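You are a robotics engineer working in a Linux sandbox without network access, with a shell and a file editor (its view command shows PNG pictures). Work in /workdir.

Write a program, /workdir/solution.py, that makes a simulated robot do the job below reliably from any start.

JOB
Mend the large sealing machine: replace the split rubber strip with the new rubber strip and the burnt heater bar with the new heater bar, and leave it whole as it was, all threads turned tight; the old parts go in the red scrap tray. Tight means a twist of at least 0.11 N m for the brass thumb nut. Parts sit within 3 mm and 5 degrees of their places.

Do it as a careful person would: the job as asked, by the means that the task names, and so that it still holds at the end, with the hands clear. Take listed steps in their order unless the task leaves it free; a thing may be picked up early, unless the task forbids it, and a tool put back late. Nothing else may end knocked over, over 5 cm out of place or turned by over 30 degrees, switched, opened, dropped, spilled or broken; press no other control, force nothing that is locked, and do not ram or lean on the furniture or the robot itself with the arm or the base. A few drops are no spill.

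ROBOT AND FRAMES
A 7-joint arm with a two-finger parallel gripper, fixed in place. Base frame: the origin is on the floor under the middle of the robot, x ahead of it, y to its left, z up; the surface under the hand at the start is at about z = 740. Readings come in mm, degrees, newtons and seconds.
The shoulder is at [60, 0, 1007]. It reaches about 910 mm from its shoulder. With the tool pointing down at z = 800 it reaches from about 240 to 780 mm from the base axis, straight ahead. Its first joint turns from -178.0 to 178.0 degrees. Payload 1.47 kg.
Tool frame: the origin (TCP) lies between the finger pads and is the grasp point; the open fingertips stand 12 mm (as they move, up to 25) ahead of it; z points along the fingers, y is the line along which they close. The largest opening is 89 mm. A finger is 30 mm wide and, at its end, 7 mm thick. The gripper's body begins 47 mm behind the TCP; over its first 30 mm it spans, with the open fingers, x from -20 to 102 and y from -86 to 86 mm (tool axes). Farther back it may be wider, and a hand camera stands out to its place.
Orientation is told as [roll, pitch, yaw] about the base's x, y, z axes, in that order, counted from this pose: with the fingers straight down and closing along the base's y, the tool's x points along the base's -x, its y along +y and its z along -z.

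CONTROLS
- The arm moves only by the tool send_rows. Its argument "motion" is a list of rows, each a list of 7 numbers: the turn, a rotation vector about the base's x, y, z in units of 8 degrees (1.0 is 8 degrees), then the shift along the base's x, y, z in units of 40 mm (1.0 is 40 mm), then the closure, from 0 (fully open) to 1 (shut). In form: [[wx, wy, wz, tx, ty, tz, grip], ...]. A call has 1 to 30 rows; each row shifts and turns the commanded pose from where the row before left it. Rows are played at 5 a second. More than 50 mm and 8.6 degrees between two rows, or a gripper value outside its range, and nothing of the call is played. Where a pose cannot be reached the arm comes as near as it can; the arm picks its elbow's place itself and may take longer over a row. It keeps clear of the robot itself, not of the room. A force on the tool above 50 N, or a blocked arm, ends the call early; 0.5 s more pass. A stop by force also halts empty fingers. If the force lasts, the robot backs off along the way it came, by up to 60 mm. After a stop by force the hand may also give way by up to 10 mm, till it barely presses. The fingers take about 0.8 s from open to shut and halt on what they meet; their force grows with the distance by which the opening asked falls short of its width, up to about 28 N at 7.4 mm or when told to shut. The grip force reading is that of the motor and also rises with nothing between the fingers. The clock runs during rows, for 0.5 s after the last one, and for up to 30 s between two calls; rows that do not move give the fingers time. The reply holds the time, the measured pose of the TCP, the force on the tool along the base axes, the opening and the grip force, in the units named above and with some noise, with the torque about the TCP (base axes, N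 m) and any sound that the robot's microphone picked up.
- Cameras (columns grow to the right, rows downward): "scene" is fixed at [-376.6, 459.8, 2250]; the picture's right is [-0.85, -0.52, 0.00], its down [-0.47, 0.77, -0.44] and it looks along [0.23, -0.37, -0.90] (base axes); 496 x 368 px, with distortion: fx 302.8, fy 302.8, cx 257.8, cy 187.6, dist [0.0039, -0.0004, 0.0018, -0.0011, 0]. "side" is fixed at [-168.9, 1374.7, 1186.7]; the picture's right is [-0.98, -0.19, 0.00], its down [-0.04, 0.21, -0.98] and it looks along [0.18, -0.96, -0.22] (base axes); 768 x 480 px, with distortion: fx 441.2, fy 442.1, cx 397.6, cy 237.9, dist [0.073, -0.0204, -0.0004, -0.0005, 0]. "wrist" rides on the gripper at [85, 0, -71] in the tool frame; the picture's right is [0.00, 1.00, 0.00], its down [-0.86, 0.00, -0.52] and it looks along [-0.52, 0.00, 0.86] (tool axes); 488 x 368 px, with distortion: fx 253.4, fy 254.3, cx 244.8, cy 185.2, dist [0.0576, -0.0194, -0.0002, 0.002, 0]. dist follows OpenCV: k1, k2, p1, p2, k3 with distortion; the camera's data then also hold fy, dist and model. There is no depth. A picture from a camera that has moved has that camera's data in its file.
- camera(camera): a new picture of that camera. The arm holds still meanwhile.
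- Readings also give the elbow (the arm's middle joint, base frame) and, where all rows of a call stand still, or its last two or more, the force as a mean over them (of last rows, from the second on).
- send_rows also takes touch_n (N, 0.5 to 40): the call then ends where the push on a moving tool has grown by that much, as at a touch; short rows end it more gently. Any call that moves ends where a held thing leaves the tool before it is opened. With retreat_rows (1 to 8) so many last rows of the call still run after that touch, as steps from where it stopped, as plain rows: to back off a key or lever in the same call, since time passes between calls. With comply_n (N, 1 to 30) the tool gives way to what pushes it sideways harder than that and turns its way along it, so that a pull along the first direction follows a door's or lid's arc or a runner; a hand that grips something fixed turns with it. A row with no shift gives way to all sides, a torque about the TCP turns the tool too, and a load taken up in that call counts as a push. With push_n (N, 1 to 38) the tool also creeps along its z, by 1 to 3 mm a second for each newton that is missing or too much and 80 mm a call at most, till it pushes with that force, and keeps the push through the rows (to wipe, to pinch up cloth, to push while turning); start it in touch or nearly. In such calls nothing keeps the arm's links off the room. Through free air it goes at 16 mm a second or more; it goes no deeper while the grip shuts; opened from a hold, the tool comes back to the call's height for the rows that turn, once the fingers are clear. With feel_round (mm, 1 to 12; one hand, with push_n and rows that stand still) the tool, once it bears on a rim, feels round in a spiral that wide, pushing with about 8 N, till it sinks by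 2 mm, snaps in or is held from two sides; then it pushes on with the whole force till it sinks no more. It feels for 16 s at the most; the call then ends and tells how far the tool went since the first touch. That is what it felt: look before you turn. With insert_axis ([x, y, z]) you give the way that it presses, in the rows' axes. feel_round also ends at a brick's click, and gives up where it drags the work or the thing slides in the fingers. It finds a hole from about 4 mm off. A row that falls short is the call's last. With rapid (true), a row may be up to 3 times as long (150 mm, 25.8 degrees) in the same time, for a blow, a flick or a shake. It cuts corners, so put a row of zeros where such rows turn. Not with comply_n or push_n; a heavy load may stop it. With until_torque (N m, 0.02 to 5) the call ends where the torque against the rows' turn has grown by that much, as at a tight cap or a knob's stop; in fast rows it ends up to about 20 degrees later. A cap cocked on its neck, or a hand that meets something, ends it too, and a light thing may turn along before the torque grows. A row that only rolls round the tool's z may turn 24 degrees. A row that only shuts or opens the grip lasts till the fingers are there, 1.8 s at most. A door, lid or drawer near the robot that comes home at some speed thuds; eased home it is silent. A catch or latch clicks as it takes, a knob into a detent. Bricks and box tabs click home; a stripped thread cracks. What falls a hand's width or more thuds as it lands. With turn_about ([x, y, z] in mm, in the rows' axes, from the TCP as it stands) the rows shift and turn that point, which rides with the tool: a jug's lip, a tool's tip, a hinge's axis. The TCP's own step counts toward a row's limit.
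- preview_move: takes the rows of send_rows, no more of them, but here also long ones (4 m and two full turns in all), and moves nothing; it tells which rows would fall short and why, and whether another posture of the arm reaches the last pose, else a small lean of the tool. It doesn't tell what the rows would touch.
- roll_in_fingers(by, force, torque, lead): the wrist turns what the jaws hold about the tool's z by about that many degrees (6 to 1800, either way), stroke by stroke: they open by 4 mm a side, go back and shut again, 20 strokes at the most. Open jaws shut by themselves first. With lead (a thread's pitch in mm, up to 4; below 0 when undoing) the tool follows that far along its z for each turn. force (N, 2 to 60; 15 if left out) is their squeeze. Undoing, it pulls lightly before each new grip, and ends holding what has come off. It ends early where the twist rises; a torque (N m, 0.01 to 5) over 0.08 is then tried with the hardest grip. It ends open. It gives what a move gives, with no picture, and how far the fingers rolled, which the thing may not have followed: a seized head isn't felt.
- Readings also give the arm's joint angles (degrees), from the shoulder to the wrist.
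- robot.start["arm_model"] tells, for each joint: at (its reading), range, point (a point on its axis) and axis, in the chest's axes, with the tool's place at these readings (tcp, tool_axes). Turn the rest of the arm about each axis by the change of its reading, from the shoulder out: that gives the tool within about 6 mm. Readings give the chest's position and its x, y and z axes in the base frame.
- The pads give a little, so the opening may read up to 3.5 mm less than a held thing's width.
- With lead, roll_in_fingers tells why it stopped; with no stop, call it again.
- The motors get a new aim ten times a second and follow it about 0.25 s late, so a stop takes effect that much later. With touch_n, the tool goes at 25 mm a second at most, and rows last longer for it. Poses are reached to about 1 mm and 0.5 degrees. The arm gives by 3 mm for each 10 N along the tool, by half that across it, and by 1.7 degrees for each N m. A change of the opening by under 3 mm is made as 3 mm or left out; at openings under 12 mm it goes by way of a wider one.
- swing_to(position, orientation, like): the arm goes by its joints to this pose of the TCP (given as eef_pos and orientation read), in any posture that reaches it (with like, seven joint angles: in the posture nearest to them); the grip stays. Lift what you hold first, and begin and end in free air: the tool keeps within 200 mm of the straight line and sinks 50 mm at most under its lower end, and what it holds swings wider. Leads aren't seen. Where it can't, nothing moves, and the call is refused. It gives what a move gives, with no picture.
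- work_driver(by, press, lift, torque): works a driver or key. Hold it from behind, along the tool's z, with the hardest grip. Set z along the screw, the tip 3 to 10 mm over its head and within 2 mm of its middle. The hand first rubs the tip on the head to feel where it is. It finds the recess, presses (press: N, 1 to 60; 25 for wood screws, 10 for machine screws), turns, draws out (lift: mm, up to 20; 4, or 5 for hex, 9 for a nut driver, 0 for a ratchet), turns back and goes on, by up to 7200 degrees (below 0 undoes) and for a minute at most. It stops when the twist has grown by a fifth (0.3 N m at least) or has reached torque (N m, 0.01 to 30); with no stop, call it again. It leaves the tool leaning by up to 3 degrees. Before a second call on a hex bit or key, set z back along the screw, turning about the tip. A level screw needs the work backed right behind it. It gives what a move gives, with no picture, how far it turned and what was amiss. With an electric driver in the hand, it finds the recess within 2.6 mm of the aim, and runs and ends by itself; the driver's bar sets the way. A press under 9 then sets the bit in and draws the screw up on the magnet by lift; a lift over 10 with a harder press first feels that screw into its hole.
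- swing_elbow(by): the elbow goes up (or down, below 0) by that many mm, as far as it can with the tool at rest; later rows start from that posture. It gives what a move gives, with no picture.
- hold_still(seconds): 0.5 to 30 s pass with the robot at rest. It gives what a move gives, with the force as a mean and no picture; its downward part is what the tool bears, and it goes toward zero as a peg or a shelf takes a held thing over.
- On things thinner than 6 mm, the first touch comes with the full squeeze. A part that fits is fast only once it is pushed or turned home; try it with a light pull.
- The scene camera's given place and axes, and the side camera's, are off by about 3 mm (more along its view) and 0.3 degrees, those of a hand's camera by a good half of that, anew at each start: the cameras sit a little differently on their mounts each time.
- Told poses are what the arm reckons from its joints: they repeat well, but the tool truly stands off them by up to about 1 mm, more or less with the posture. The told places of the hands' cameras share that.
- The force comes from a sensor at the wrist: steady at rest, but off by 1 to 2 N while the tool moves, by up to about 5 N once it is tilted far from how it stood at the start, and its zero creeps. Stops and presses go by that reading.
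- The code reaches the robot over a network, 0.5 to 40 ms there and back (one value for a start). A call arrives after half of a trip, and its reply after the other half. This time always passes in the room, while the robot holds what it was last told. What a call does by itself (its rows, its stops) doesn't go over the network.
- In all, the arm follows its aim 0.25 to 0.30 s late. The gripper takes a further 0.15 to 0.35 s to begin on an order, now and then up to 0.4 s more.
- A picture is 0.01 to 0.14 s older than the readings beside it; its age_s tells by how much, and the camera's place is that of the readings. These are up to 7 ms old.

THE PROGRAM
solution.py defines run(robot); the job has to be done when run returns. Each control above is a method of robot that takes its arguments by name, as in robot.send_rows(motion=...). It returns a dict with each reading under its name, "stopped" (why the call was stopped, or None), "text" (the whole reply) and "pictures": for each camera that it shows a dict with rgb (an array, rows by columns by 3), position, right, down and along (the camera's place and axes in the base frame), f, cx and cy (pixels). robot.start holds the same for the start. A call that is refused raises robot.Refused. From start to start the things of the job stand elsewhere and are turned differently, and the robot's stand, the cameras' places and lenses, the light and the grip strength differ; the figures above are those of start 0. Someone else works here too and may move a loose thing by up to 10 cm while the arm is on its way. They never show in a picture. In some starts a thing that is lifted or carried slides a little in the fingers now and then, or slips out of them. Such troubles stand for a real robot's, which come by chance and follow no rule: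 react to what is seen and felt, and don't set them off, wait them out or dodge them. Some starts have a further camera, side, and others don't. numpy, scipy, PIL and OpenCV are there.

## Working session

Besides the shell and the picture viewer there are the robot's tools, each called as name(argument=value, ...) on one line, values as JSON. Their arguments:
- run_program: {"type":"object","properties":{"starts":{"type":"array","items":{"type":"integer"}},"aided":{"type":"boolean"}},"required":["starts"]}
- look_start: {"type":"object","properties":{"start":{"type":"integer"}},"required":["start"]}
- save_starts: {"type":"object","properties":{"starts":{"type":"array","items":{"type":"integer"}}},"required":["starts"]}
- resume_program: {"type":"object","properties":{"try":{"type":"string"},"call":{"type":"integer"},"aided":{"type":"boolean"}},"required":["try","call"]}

Start 0 reads:
clock: 0.0
eef_pos: [372.2, 7.5, 1093.5]
orientation: [0.1, 0.0, -0.1]
wrist_force: [0.0, 0.0, -0.1]
ft_torque: [0.0, -0.01, 0.0]
width: 88.8
grip_force: 0.1
joint angles: [70.3, -50.9, -40.7, 122.9, -30.8, 98.7, -143.2]
elbow: [24.1, -201.9, 1222.9]
chest position: [0.0, 0.1, 1006.9]
chest axes: [[1.0, -0.0004, 0.0], [0.0004, 1.0, 0.0], [0.0, 0.0, 1.0]]
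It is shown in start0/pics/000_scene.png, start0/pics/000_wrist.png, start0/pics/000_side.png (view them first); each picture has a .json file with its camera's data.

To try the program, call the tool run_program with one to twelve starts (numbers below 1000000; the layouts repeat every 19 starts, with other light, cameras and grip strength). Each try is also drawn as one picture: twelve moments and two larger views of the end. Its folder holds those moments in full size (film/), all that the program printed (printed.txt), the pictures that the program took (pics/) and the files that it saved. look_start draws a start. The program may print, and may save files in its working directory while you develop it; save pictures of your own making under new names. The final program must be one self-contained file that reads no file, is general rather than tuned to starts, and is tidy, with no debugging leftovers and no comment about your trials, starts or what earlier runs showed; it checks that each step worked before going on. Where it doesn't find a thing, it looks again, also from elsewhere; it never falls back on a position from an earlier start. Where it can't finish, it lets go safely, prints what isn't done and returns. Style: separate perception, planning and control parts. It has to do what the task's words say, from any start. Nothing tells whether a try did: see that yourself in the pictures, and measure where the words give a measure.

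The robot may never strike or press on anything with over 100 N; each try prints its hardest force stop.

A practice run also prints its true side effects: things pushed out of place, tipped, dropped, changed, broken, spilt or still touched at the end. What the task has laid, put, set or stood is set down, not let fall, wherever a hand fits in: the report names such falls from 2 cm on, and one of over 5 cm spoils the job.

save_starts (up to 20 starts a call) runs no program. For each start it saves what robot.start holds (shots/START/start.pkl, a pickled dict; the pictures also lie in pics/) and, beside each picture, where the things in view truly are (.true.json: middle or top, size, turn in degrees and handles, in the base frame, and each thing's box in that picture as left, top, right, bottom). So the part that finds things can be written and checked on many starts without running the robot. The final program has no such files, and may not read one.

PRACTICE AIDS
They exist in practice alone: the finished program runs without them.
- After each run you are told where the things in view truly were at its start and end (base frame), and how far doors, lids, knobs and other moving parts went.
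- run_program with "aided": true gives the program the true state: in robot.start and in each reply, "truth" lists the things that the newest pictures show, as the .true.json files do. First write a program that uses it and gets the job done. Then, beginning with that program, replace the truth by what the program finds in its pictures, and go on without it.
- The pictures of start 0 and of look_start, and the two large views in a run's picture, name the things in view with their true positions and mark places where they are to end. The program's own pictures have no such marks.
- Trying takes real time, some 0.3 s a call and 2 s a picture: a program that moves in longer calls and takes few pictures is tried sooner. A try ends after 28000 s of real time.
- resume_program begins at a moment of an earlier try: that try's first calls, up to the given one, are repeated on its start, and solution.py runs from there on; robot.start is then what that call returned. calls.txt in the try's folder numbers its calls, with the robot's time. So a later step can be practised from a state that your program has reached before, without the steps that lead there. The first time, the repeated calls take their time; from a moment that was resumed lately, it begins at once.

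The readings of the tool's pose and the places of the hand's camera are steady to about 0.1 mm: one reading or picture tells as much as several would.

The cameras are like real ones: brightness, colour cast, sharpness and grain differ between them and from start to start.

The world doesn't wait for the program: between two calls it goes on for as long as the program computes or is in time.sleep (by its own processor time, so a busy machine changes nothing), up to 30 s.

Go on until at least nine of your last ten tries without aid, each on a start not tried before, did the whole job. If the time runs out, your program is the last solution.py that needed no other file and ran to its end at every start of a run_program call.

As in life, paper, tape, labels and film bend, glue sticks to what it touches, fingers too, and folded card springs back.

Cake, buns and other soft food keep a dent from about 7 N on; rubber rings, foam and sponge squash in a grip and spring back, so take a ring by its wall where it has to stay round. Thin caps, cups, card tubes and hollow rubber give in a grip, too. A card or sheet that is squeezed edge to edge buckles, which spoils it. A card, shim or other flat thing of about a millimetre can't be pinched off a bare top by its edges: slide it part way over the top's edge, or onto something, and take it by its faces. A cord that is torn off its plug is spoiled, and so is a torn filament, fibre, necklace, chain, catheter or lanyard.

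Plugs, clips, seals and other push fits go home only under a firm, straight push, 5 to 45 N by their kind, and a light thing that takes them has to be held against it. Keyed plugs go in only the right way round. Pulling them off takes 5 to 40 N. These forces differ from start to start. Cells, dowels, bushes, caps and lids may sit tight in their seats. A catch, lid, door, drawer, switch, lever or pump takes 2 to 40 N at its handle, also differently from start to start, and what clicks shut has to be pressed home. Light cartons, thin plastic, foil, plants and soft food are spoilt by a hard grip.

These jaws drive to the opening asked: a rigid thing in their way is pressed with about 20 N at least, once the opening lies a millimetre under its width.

```bash
cd /workdir; ls -laR . | head -50; for f in start0/pics/*.json; do echo $f; cat $f; echo; done; nproc; free -g; python3 -c "import sys, numpy, scipy, cv2, PIL; print(sys.version, numpy.__version__, scipy.__version__, cv2.__version__, PIL.__version__)"; pip list 2>/dev/null
```

```text
.:
total 16
drwxr-xr-x  4 agent agent 4096 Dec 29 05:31 .
drwxr-xr-x 22 root  root  4096 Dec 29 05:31 ..
drwxr-xr-x  2 agent agent 4096 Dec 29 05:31 pics
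drwxr-xr-x  3 agent agent 4096 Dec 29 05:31 start0

./pics:
total 8
drwxr-xr-x 2 agent agent 4096 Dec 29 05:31 .
drwxr-xr-x 4 agent agent 4096 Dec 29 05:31 ..

./start0:
total 12
drwxr-xr-x 3 agent agent 4096 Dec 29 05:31 .
drwxr-xr-x 4 agent agent 4096 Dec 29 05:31 ..
drwxr-xr-x 2 agent agent 4096 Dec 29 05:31 pics

./start0/pics:
total 1124
drwxr-xr-x 2 agent agent   4096 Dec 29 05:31 .
drwxr-xr-x 3 agent agent   4096 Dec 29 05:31 ..
-rw-r--r-- 1 agent agent    274 Jan  1  1970 000_scene.json
-rw-r--r-- 1 agent agent 296399 Jan  1  1970 000_scene.png
-rw-r--r-- 1 agent agent    277 Jan  1  1970 000_side.json
-rw-r--r-- 1 agent agent 577063 Jan  1  1970 000_side.png
-rw-r--r-- 1 agent agent    270 Jan  1  1970 000_wrist.json
-rw-r--r-- 1 agent agent 250647 Jan  1  1970 000_wrist.png
start0/pics/000_scene.json
{"position": [-376.6, 459.8, 2250.0], "right": [-0.8536, -0.521, 0.0], "down": [-0.4689, 0.7683, -0.4358], "along": [0.227, -0.372, -0.9001], "f": 302.8, "cx": 257.8, "cy": 187.6, "fy": 302.8, "dist": [0.0039, -0.0004, 0.0018, -0.0011, 0], "model": "radial", "age_s": 0.032}
start0/pics/000_side.json
{"position": [-168.9, 1374.7, 1186.7], "right": [-0.9822, -0.1877, 0.0], "down": [-0.0407, 0.2132, -0.9762], "along": [0.1833, -0.9588, -0.217], "f": 441.2, "cx": 397.6, "cy": 237.9, "fy": 442.1, "dist": [0.073, -0.0204, -0.0004, -0.0005, 0], "model": "radial", "age_s": 0.033}
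start0/pics/000_wrist.json
{"position": [286.9, 7.8, 1164.6], "right": [0.0019, 1.0, 0.0003], "down": [0.8549, -0.0018, 0.5188], "along": [0.5188, -0.0007, -0.8549], "f": 253.4, "cx": 244.8, "cy": 185.2, "fy": 254.3, "dist": [0.0576, -0.0194, -0.0002, 0.002, 0], "model": "radial", "age_s": 0.027}
2
               total        used        free      shared  buff/cache   available
Mem:               3           0           3           0           0           3
Swap:              0           0           0
3.13.15 (main, Aug  5 2026, 12:25:43) [GCC 15.3.0] 2.3.5 1.16.1 4.12.0 12.3.0
```

View /workdir/start0/pics/000_scene.png

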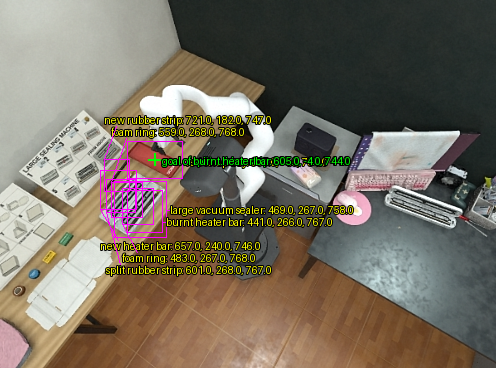

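View /workdir/start0/pics/000_wrist.png

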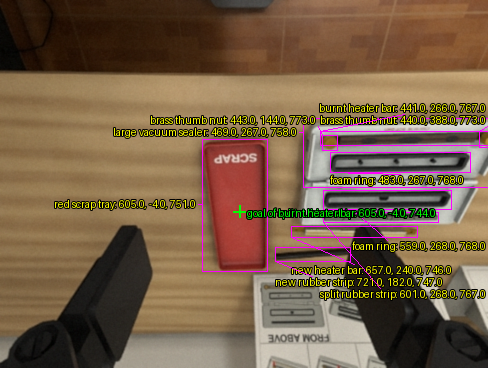

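View /workdir/start0/pics/000_side.png

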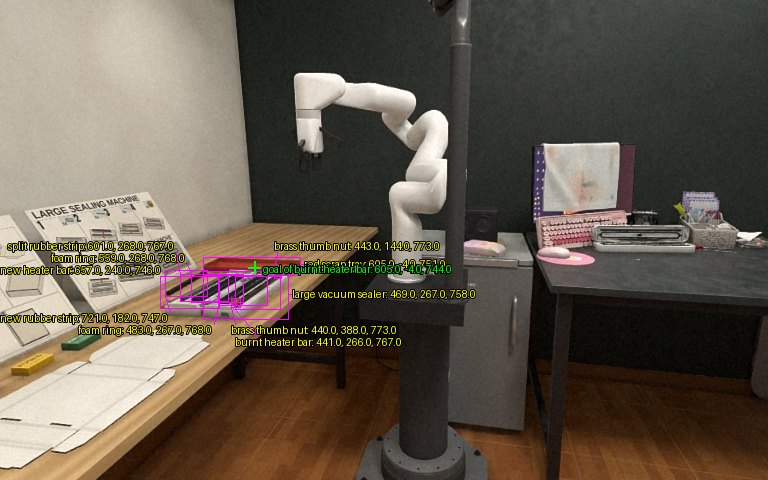

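save_starts(starts=[0,1,2,3,4,5,6,7,8,9,10,11,12,13,14,15,16,17,18])

```text
shots/0: start.pkl, pics/000_scene.true.json, pics/000_wrist.true.json, pics/000_side.true.json
shots/1: start.pkl, pics/000_scene.true.json, pics/000_wrist.true.json, pics/000_side.true.json
shots/2: start.pkl, pics/000_scene.true.json, pics/000_wrist.true.json, pics/000_side.true.json
shots/3: start.pkl, pics/000_scene.true.json, pics/000_wrist.true.json, pics/000_side.true.json
shots/4: start.pkl, pics/000_scene.true.json, pics/000_wrist.true.json, pics/000_side.true.json
shots/5: start.pkl, pics/000_scene.true.json, pics/000_wrist.true.json, pics/000_side.true.json
shots/6: start.pkl, pics/000_scene.true.json, pics/000_wrist.true.json, pics/000_side.true.json
shots/7: start.pkl, pics/000_scene.true.json, pics/000_wrist.true.json, pics/000_side.true.json
shots/8: start.pkl, pics/000_scene.true.json, pics/000_wrist.true.json, pics/000_side.true.json
shots/9: start.pkl, pics/000_scene.true.json, pics/000_wrist.true.json, pics/000_side.true.json
shots/10: start.pkl, pics/000_scene.true.json, pics/000_wrist.true.json, pics/000_side.true.json
shots/11: start.pkl, pics/000_scene.true.json, pics/000_wrist.true.json, pics/000_side.true.json
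shots/12: start.pkl, pics/000_scene.true.json, pics/000_wrist.true.json, pics/000_side.true.json
shots/13: start.pkl, pics/000_scene.true.json, pics/000_wrist.true.json, pics/000_side.true.json
shots/14: start.pkl, pics/000_scene.true.json, pics/000_wrist.true.json, pics/000_side.true.json
shots/15: start.pkl, pics/000_scene.true.json, pics/000_wrist.true.json, pics/000_side.true.json
shots/16: start.pkl, pics/000_scene.true.json, pics/000_wrist.true.json, pics/000_side.true.json
shots/17: start.pkl, pics/000_scene.true.json, pics/000_wrist.true.json, pics/000_side.true.json
shots/18: start.pkl, pics/000_scene.true.json, pics/000_wrist.true.json, pics/000_side.true.json
```

```bash
cd /workdir; ls -R shots/0; cat shots/0/pics/000_wrist.true.json; echo; python3 -c "
import pickle
d=pickle.load(open('shots/0/start.pkl','rb'))
for k,v in d.items():
    if k=='pictures':
        for c,p in v.items():
            print(c,{a:(b.shape if hasattr(b,'shape') and b.ndim>1 else b) for a,b in p.items()})
    else: print(k,repr(v))
"
```

```text
shots/0:
pics
start.pkl

shots/0/pics:
000_scene.json
000_scene.png
000_scene.true.json
000_side.json
000_side.png
000_side.true.json
000_wrist.json
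000_wrist.png
000_wrist.true.json
{"time_s": 0.0, "things": [{"name": "large vacuum sealer", "centre": [469.0, 267.0, 758.0], "size": [305.0, 100.0, 36.0], "yaw": -89.0, "tilt": 0, "foot_top_z": [740.0, 776.0], "box": [303, 118, 495, 187]}, {"name": "new heater bar", "centre": [657.0, 240.0, 746.0], "size": [266.0, 14.0, 13.0], "yaw": -92.0, "tilt": 0, "foot_top_z": [740.0, 753.0], "box": [291, 226, 417, 237]}, {"name": "brass thumb nut", "centre": [440.0, 388.0, 773.0], "size": [21.0, 21.0, 19.0], "yaw": -89.0, "tilt": 0, "foot_top_z": [764.0, 783.0], "box": [479, 131, 495, 147]}, {"name": "brass thumb nut", "centre": [443.0, 144.0, 773.0], "size": [21.0, 21.0, 19.0], "yaw": -89.0, "tilt": 0, "foot_top_z": [764.0, 783.0], "box": [322, 135, 337, 150]}, {"name": "foam ring", "centre": [483.0, 267.0, 768.0], "size": [220.0, 30.0, 12.0], "yaw": -89.0, "tilt": 0, "foot_top_z": [762.0, 774.0], "box": [330, 152, 470, 172]}, {"name": "foam ring", "centre": [559.0, 268.0, 768.0], "size": [220.0, 30.0, 12.0], "yaw": -89.0, "tilt": 0, "foot_top_z": [762.0, 774.0], "box": [323, 190, 451, 209]}, {"name": "new rubber strip", "centre": [721.0, 182.0, 747.0], "size": [210.0, 11.0, 14.0], "yaw": -84.0, "tilt": 0, "foot_top_z": [740.0, 754.0], "box": [275, 247, 350, 261]}, {"name": "split rubber strip", "centre": [601.0, 268.0, 767.0], "size": [210.0, 11.0, 14.0], "yaw": -89.0, "tilt": 0, "foot_top_z": [760.0, 774.0], "box": [323, 212, 438, 222]}, {"name": "burnt heater bar", "centre": [441.0, 266.0, 767.0], "size": [266.0, 14.0, 13.0], "yaw": -89.0, "tilt": 0, "foot_top_z": [761.0, 774.0], "box": [320, 131, 489, 145]}, {"name": "scrap", "top": [605.0, -4.0, 744.0], "size": [104.0, 304.0], "yaw": -88.0}, {"name": "red scrap tray", "centre": [605.0, -4.0, 751.0], "size": [110.0, 310.0, 22.0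], "yaw": -88.0, "tilt": 0, "foot_top_z": [740.0, 762.0], "box": [202, 139, 267, 271]}]}
stopped None
text 'clock: 0.0\neef_pos: [372.2, 7.5, 1093.5]\norientation: [0.1, 0.0, -0.1]\nwrist_force: [0.0, 0.0, -0.1]\nft_torque: [0.0, -0.01, 0.0]\nwidth: 88.8\ngrip_force: 0.1\njoint angles: [70.3, -50.9, -40.7, 122.9, -30.8, 98.7, -143.2]\nelbow: [24.1, -201.9, 1222.9]\nchest position: [0.0, 0.1, 1006.9]\nchest axes: [[1.0, -0.0004, 0.0], [0.0004, 1.0, 0.0], [0.0, 0.0, 1.0]]'
clock 0.0
eef_pos [372.2, 7.5, 1093.5]
orientation [0.1, 0.0, -0.1]
wrist_force [0.0, 0.0, -0.1]
ft_torque [0.0, -0.01, 0.0]
width 88.8
grip_force 0.1
joint angles [70.3, -50.9, -40.7, 122.9, -30.8, 98.7, -143.2]
elbow [24.1, -201.9, 1222.9]
chest position [0.0, 0.1, 1006.9]
chest axes [[1.0, -0.0004, 0.0], [0.0004, 1.0, 0.0], [0.0, 0.0, 1.0]]
scene {'position': array([-376.6,  459.8, 2250. ]), 'right': array([-0.8536, -0.521 ,  0.    ]), 'down': array([-0.4689,  0.7683, -0.4358]), 'along': array([ 0.227 , -0.372 , -0.9001]), 'f': 302.8, 'cx': 257.8, 'cy': 187.6, 'fy': 302.8, 'dist': array([ 0.0039, -0.0004,  0.0018, -0.0011,  0.    ]), 'model': 'radial', 'age_s': 0.032, 'rgb': (368, 496, 3)}
wrist {'position': array([ 286.9,    7.8, 1164.6]), 'right': array([1.9e-03, 1.0e+00, 3.0e-04]), 'down': array([ 0.8549, -0.0018,  0.5188]), 'along': array([ 5.188e-01, -7.000e-04, -8.549e-01]), 'f': 253.4, 'cx': 244.8, 'cy': 185.2, 'fy': 254.3, 'dist': array([ 0.0576, -0.0194, -0.0002,  0.002 ,  0.    ]), 'model': 'radial', 'age_s': 0.027, 'rgb': (368, 488, 3)}
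side {'position': array([-168.9, 1374.7, 1186.7]), 'right': array([-0.9822, -0.1877,  0.    ]), 'down': array([-0.0407,  0.2132, -0.9762]), 'along': array([ 0.1833, -0.9588, -0.217 ]), 'f': 441.2, 'cx': 397.6, 'cy': 237.9, 'fy': 442.1, 'dist': array([ 0.073 , -0.0204, -0.0004, -0.0005,  0.    ]), 'model': 'radial', 'age_s': 0.033, 'rgb': (480, 768, 3)}
arm_model {'at': [70.32, -50.94, -40.74, 122.92, -30.81, 98.66, -143.23], 'range': [[-175.0, 175.0], [-116.0, 118.0], [-175.0, 175.0], [-3.0, 181.0], [-175.0, 175.0], [-95.0, 178.0], [-175.0, 175.0]], 'point': [[60.0, 0.0, 0.0], [60.0, 0.0, 0.0], [-16.6, -214.2, 184.6], [24.1, -202.2, 215.5], [311.3, -37.9, 333.2], [311.3, -37.9, 333.2], [372.3, 7.6, 236.2]], 'axis': [[0.0, 0.0, 1.0], [-0.9416, 0.3368, 0.0], [-0.2615, -0.7311, 0.6301], [-0.575, 0.6424, 0.5067], [0.7929, 0.5902, 0.1515], [-0.5972, 0.8021, 0.0006], [0.0004, 0.001, -1.0]], 'slides': [False, False, False, False, False, False, False], 'tcp': [372.3, 7.7, 86.4], 'tool_axes': [[-1.0, 0.0018, -0.0004], [0.0018, 1.0, 0.001], [0.0004, 0.001, -1.0]]}
```

```bash
cd /workdir; mkdir -p dev; cat > dev/mont.py <<'E'
import pickle, numpy as np, cv2
for cam in ['wrist','scene','side']:
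    ims=[]
    for i in range(19):
        d=pickle.load(open(f'shots/{i}/start.pkl','rb'))
        im=d['pictures'][cam]['rgb'][:,:,::-1].copy()
        cv2.putText(im,str(i),(5,25),0,0.8,(0,255,0),2)
        ims.append(im)
    print(cam,set(i.shape for i in ims))
    h,w=ims[0].shape[:2]
    ims=[cv2.resize(i,(w,h)) for i in ims]
    ims.append(np.zeros_like(ims[0]))
    cv2.imwrite(f'dev/m_{cam}.png',np.vstack([np.hstack(ims[r*4:r*4+4]) for r in range(5)]))
E
python3 dev/mont.py
```

```text
wrist {(368, 488, 3)}
scene {(368, 496, 3)}
side {(480, 768, 3)}
```

View /workdir/dev/m_wrist.png

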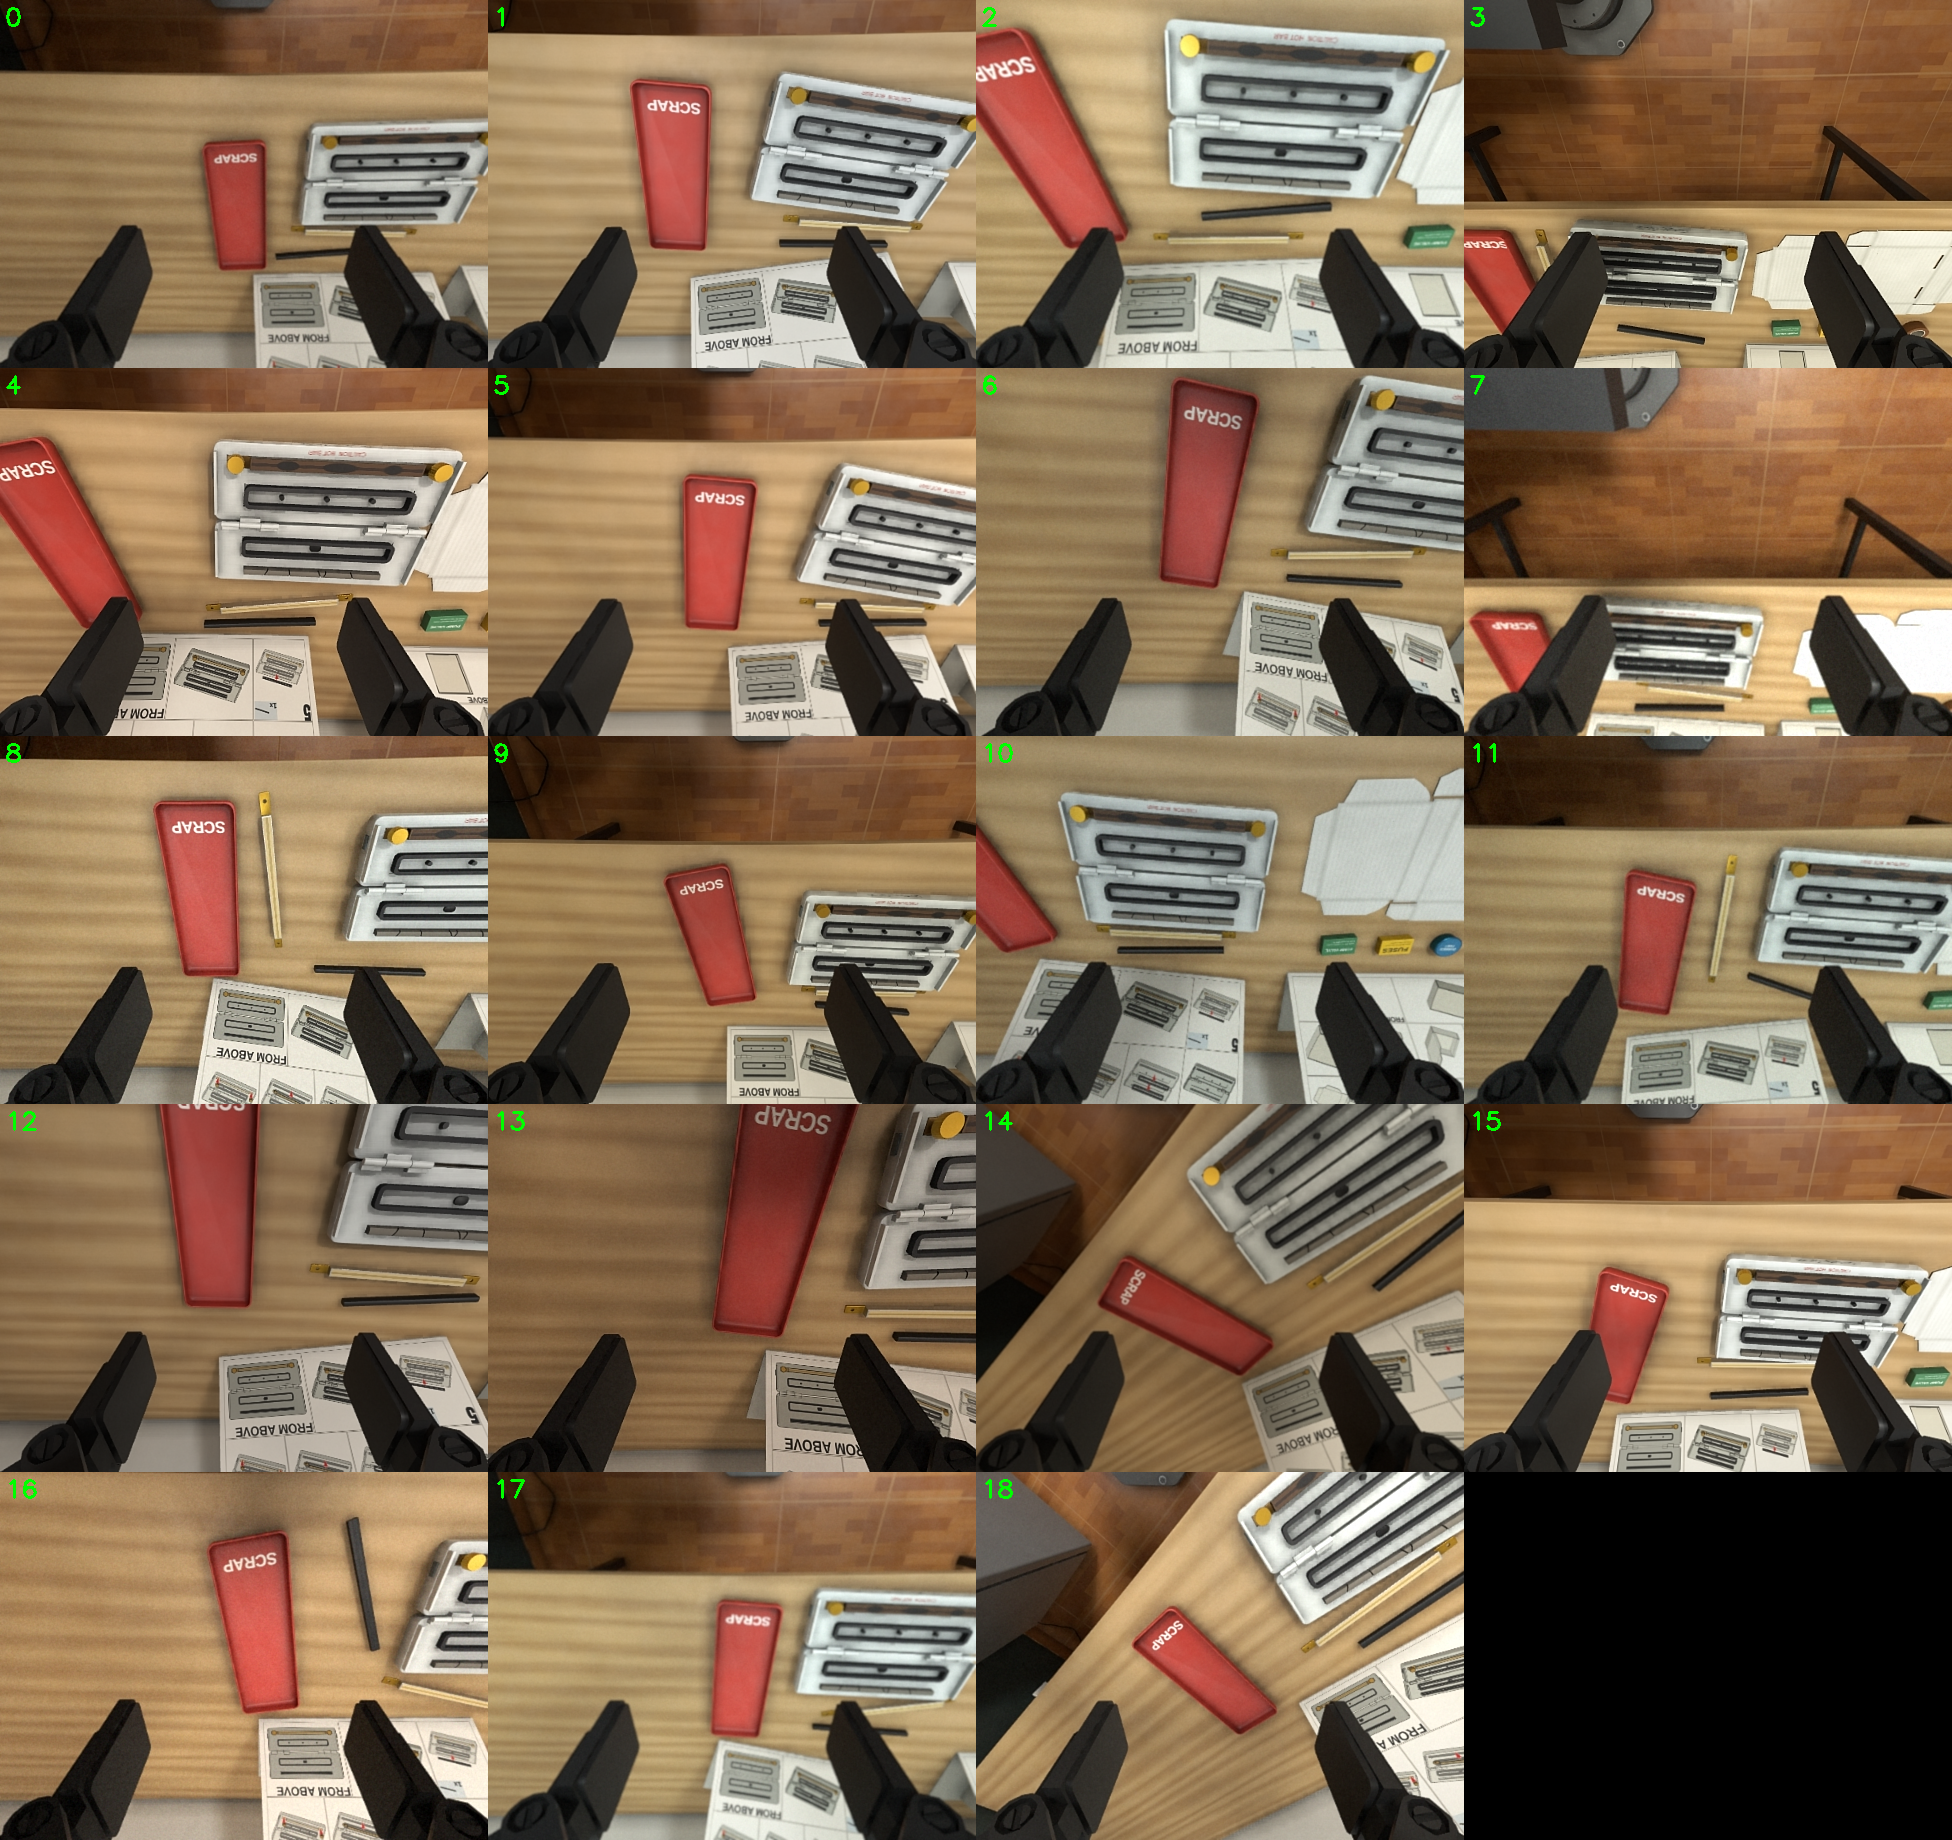

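View /workdir/dev/m_scene.png

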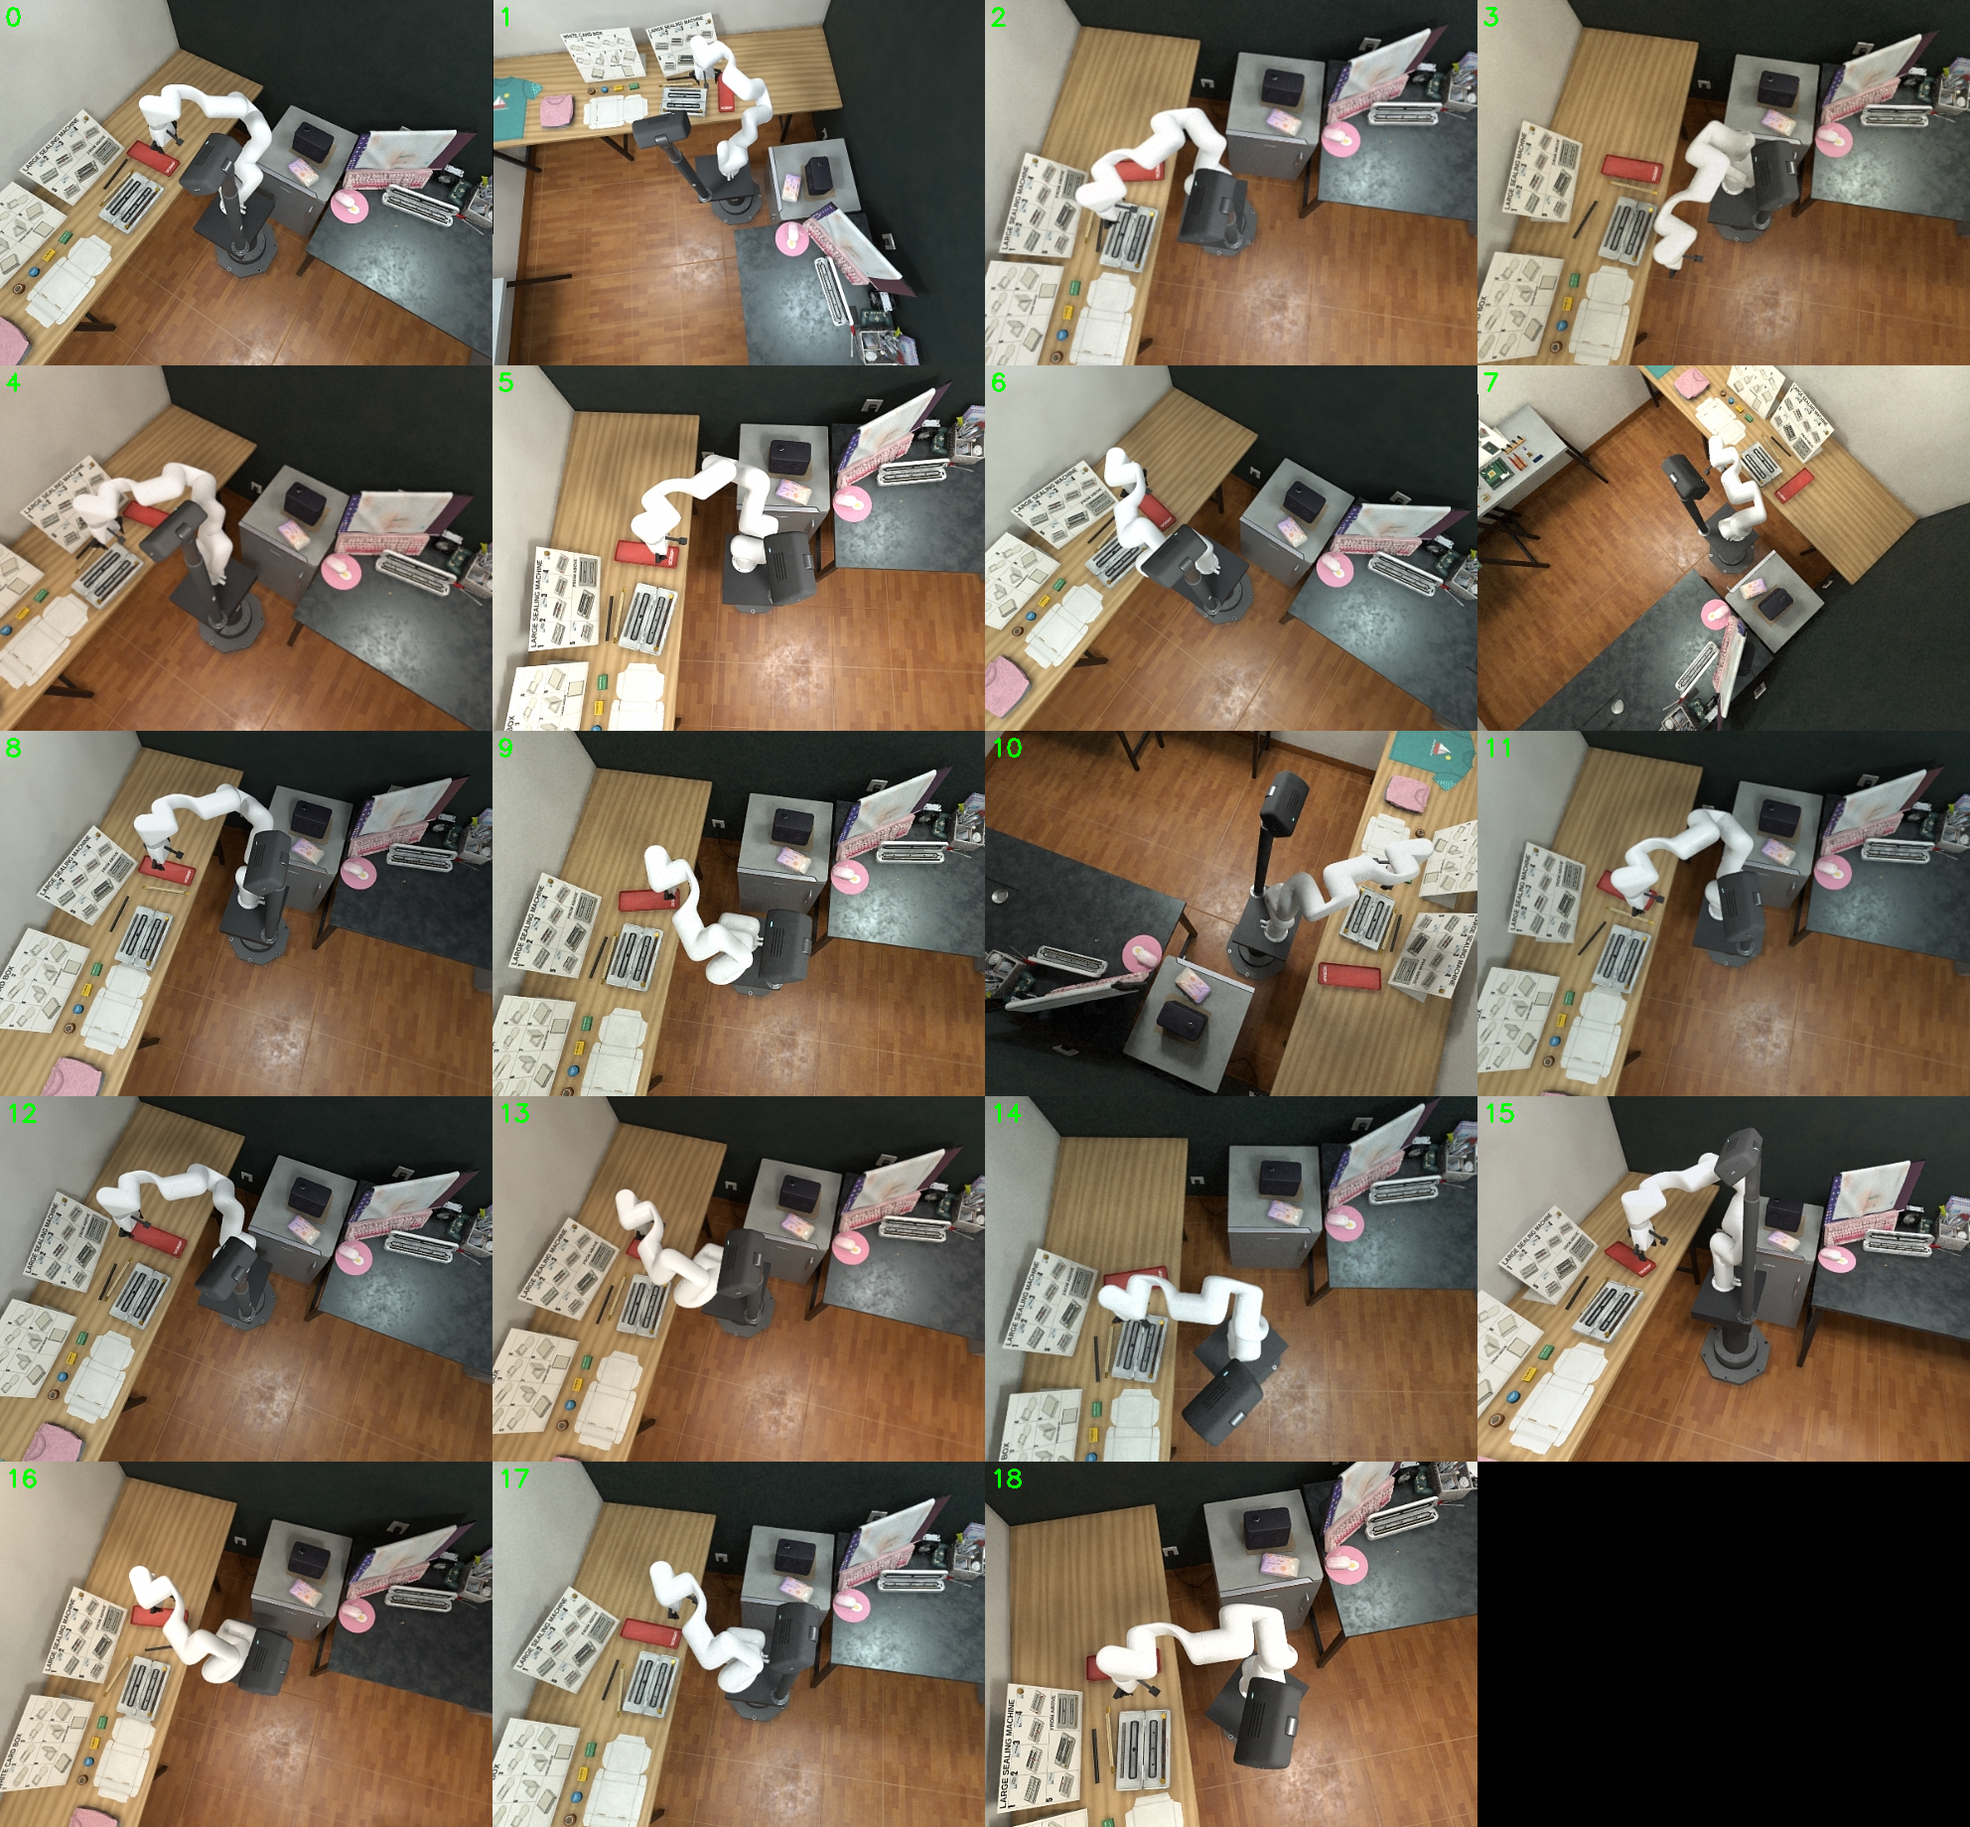

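```bash
cd /workdir; cat > dev/tr.py <<'E'
import json,pickle
for i in range(19):
    T={}
    for c in ['scene','wrist','side']:
        for t in json.load(open(f'shots/{i}/pics/000_{c}.true.json'))['things']:
            k=(t['name'],tuple(t.get('centre',t.get('top'))))
            T[k]=t
    d=pickle.load(open(f'shots/{i}/start.pkl','rb'))
    print('---',i,d['eef_pos'],d['orientation'],d['joint angles'],d['chest position'], d['arm_model']['point'][0])
    for k,t in sorted(T.items()):
        if t['name'] in('scrap',):continue
        print('   ',t['name'],k[1],t['size'],t['yaw'],t.get('foot_top_z'))
E
python3 dev/tr.py
```

```text
--- 0 [372.2, 7.5, 1093.5] [0.1, 0.0, -0.1] [70.3, -50.9, -40.7, 122.9, -30.8, 98.7, -143.2] [0.0, 0.1, 1006.9] [60.0, 0.0, 0.0]
    brass thumb nut (440.0, 388.0, 773.0) [21.0, 21.0, 19.0] -89.0 [764.0, 783.0]
    brass thumb nut (443.0, 144.0, 773.0) [21.0, 21.0, 19.0] -89.0 [764.0, 783.0]
    burnt heater bar (441.0, 266.0, 767.0) [266.0, 14.0, 13.0] -89.0 [761.0, 774.0]
    foam ring (483.0, 267.0, 768.0) [220.0, 30.0, 12.0] -89.0 [762.0, 774.0]
    foam ring (559.0, 268.0, 768.0) [220.0, 30.0, 12.0] -89.0 [762.0, 774.0]
    large vacuum sealer (469.0, 267.0, 758.0) [305.0, 100.0, 36.0] -89.0 [740.0, 776.0]
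    new heater bar (657.0, 240.0, 746.0) [266.0, 14.0, 13.0] -92.0 [740.0, 753.0]
    new rubber strip (721.0, 182.0, 747.0) [210.0, 11.0, 14.0] -84.0 [740.0, 754.0]
    red scrap tray (605.0, -4.0, 751.0) [110.0, 310.0, 22.0] -88.0 [740.0, 762.0]
    split rubber strip (601.0, 268.0, 767.0) [210.0, 11.0, 14.0] -89.0 [760.0, 774.0]
--- 1 [474.5, 56.6, 1055.6] [0.0, -0.1, -0.1] [89.2, -35.5, -62.1, 113.1, -30.9, 86.0, -145.3] [0.1, 0.1, 1007.1] [60.0, 0.0, 0.0]
    brass thumb nut (464.0, 144.0, 773.0) [21.0, 21.0, 19.0] -99.0 [764.0, 783.0]
    brass thumb nut (504.0, 385.0, 773.0) [21.0, 21.0, 19.0] -99.0 [764.0, 783.0]
    burnt heater bar (484.0, 264.0, 767.0) [266.0, 14.0, 13.0] -99.0 [761.0, 774.0]
    foam ring (526.0, 258.0, 768.0) [220.0, 30.0, 12.0] -99.0 [762.0, 774.0]
    foam ring (601.0, 245.0, 768.0) [220.0, 30.0, 12.0] -99.0 [762.0, 774.0]Traceback (most recent call last):
  File "/workdir/dev/tr.py", line 12, in <module>
    print('   ',t['name'],k[1],t['size'],t['yaw'],t.get('foot_top_z'))
                               ~^^^^^^^^
KeyError: 'size'
```

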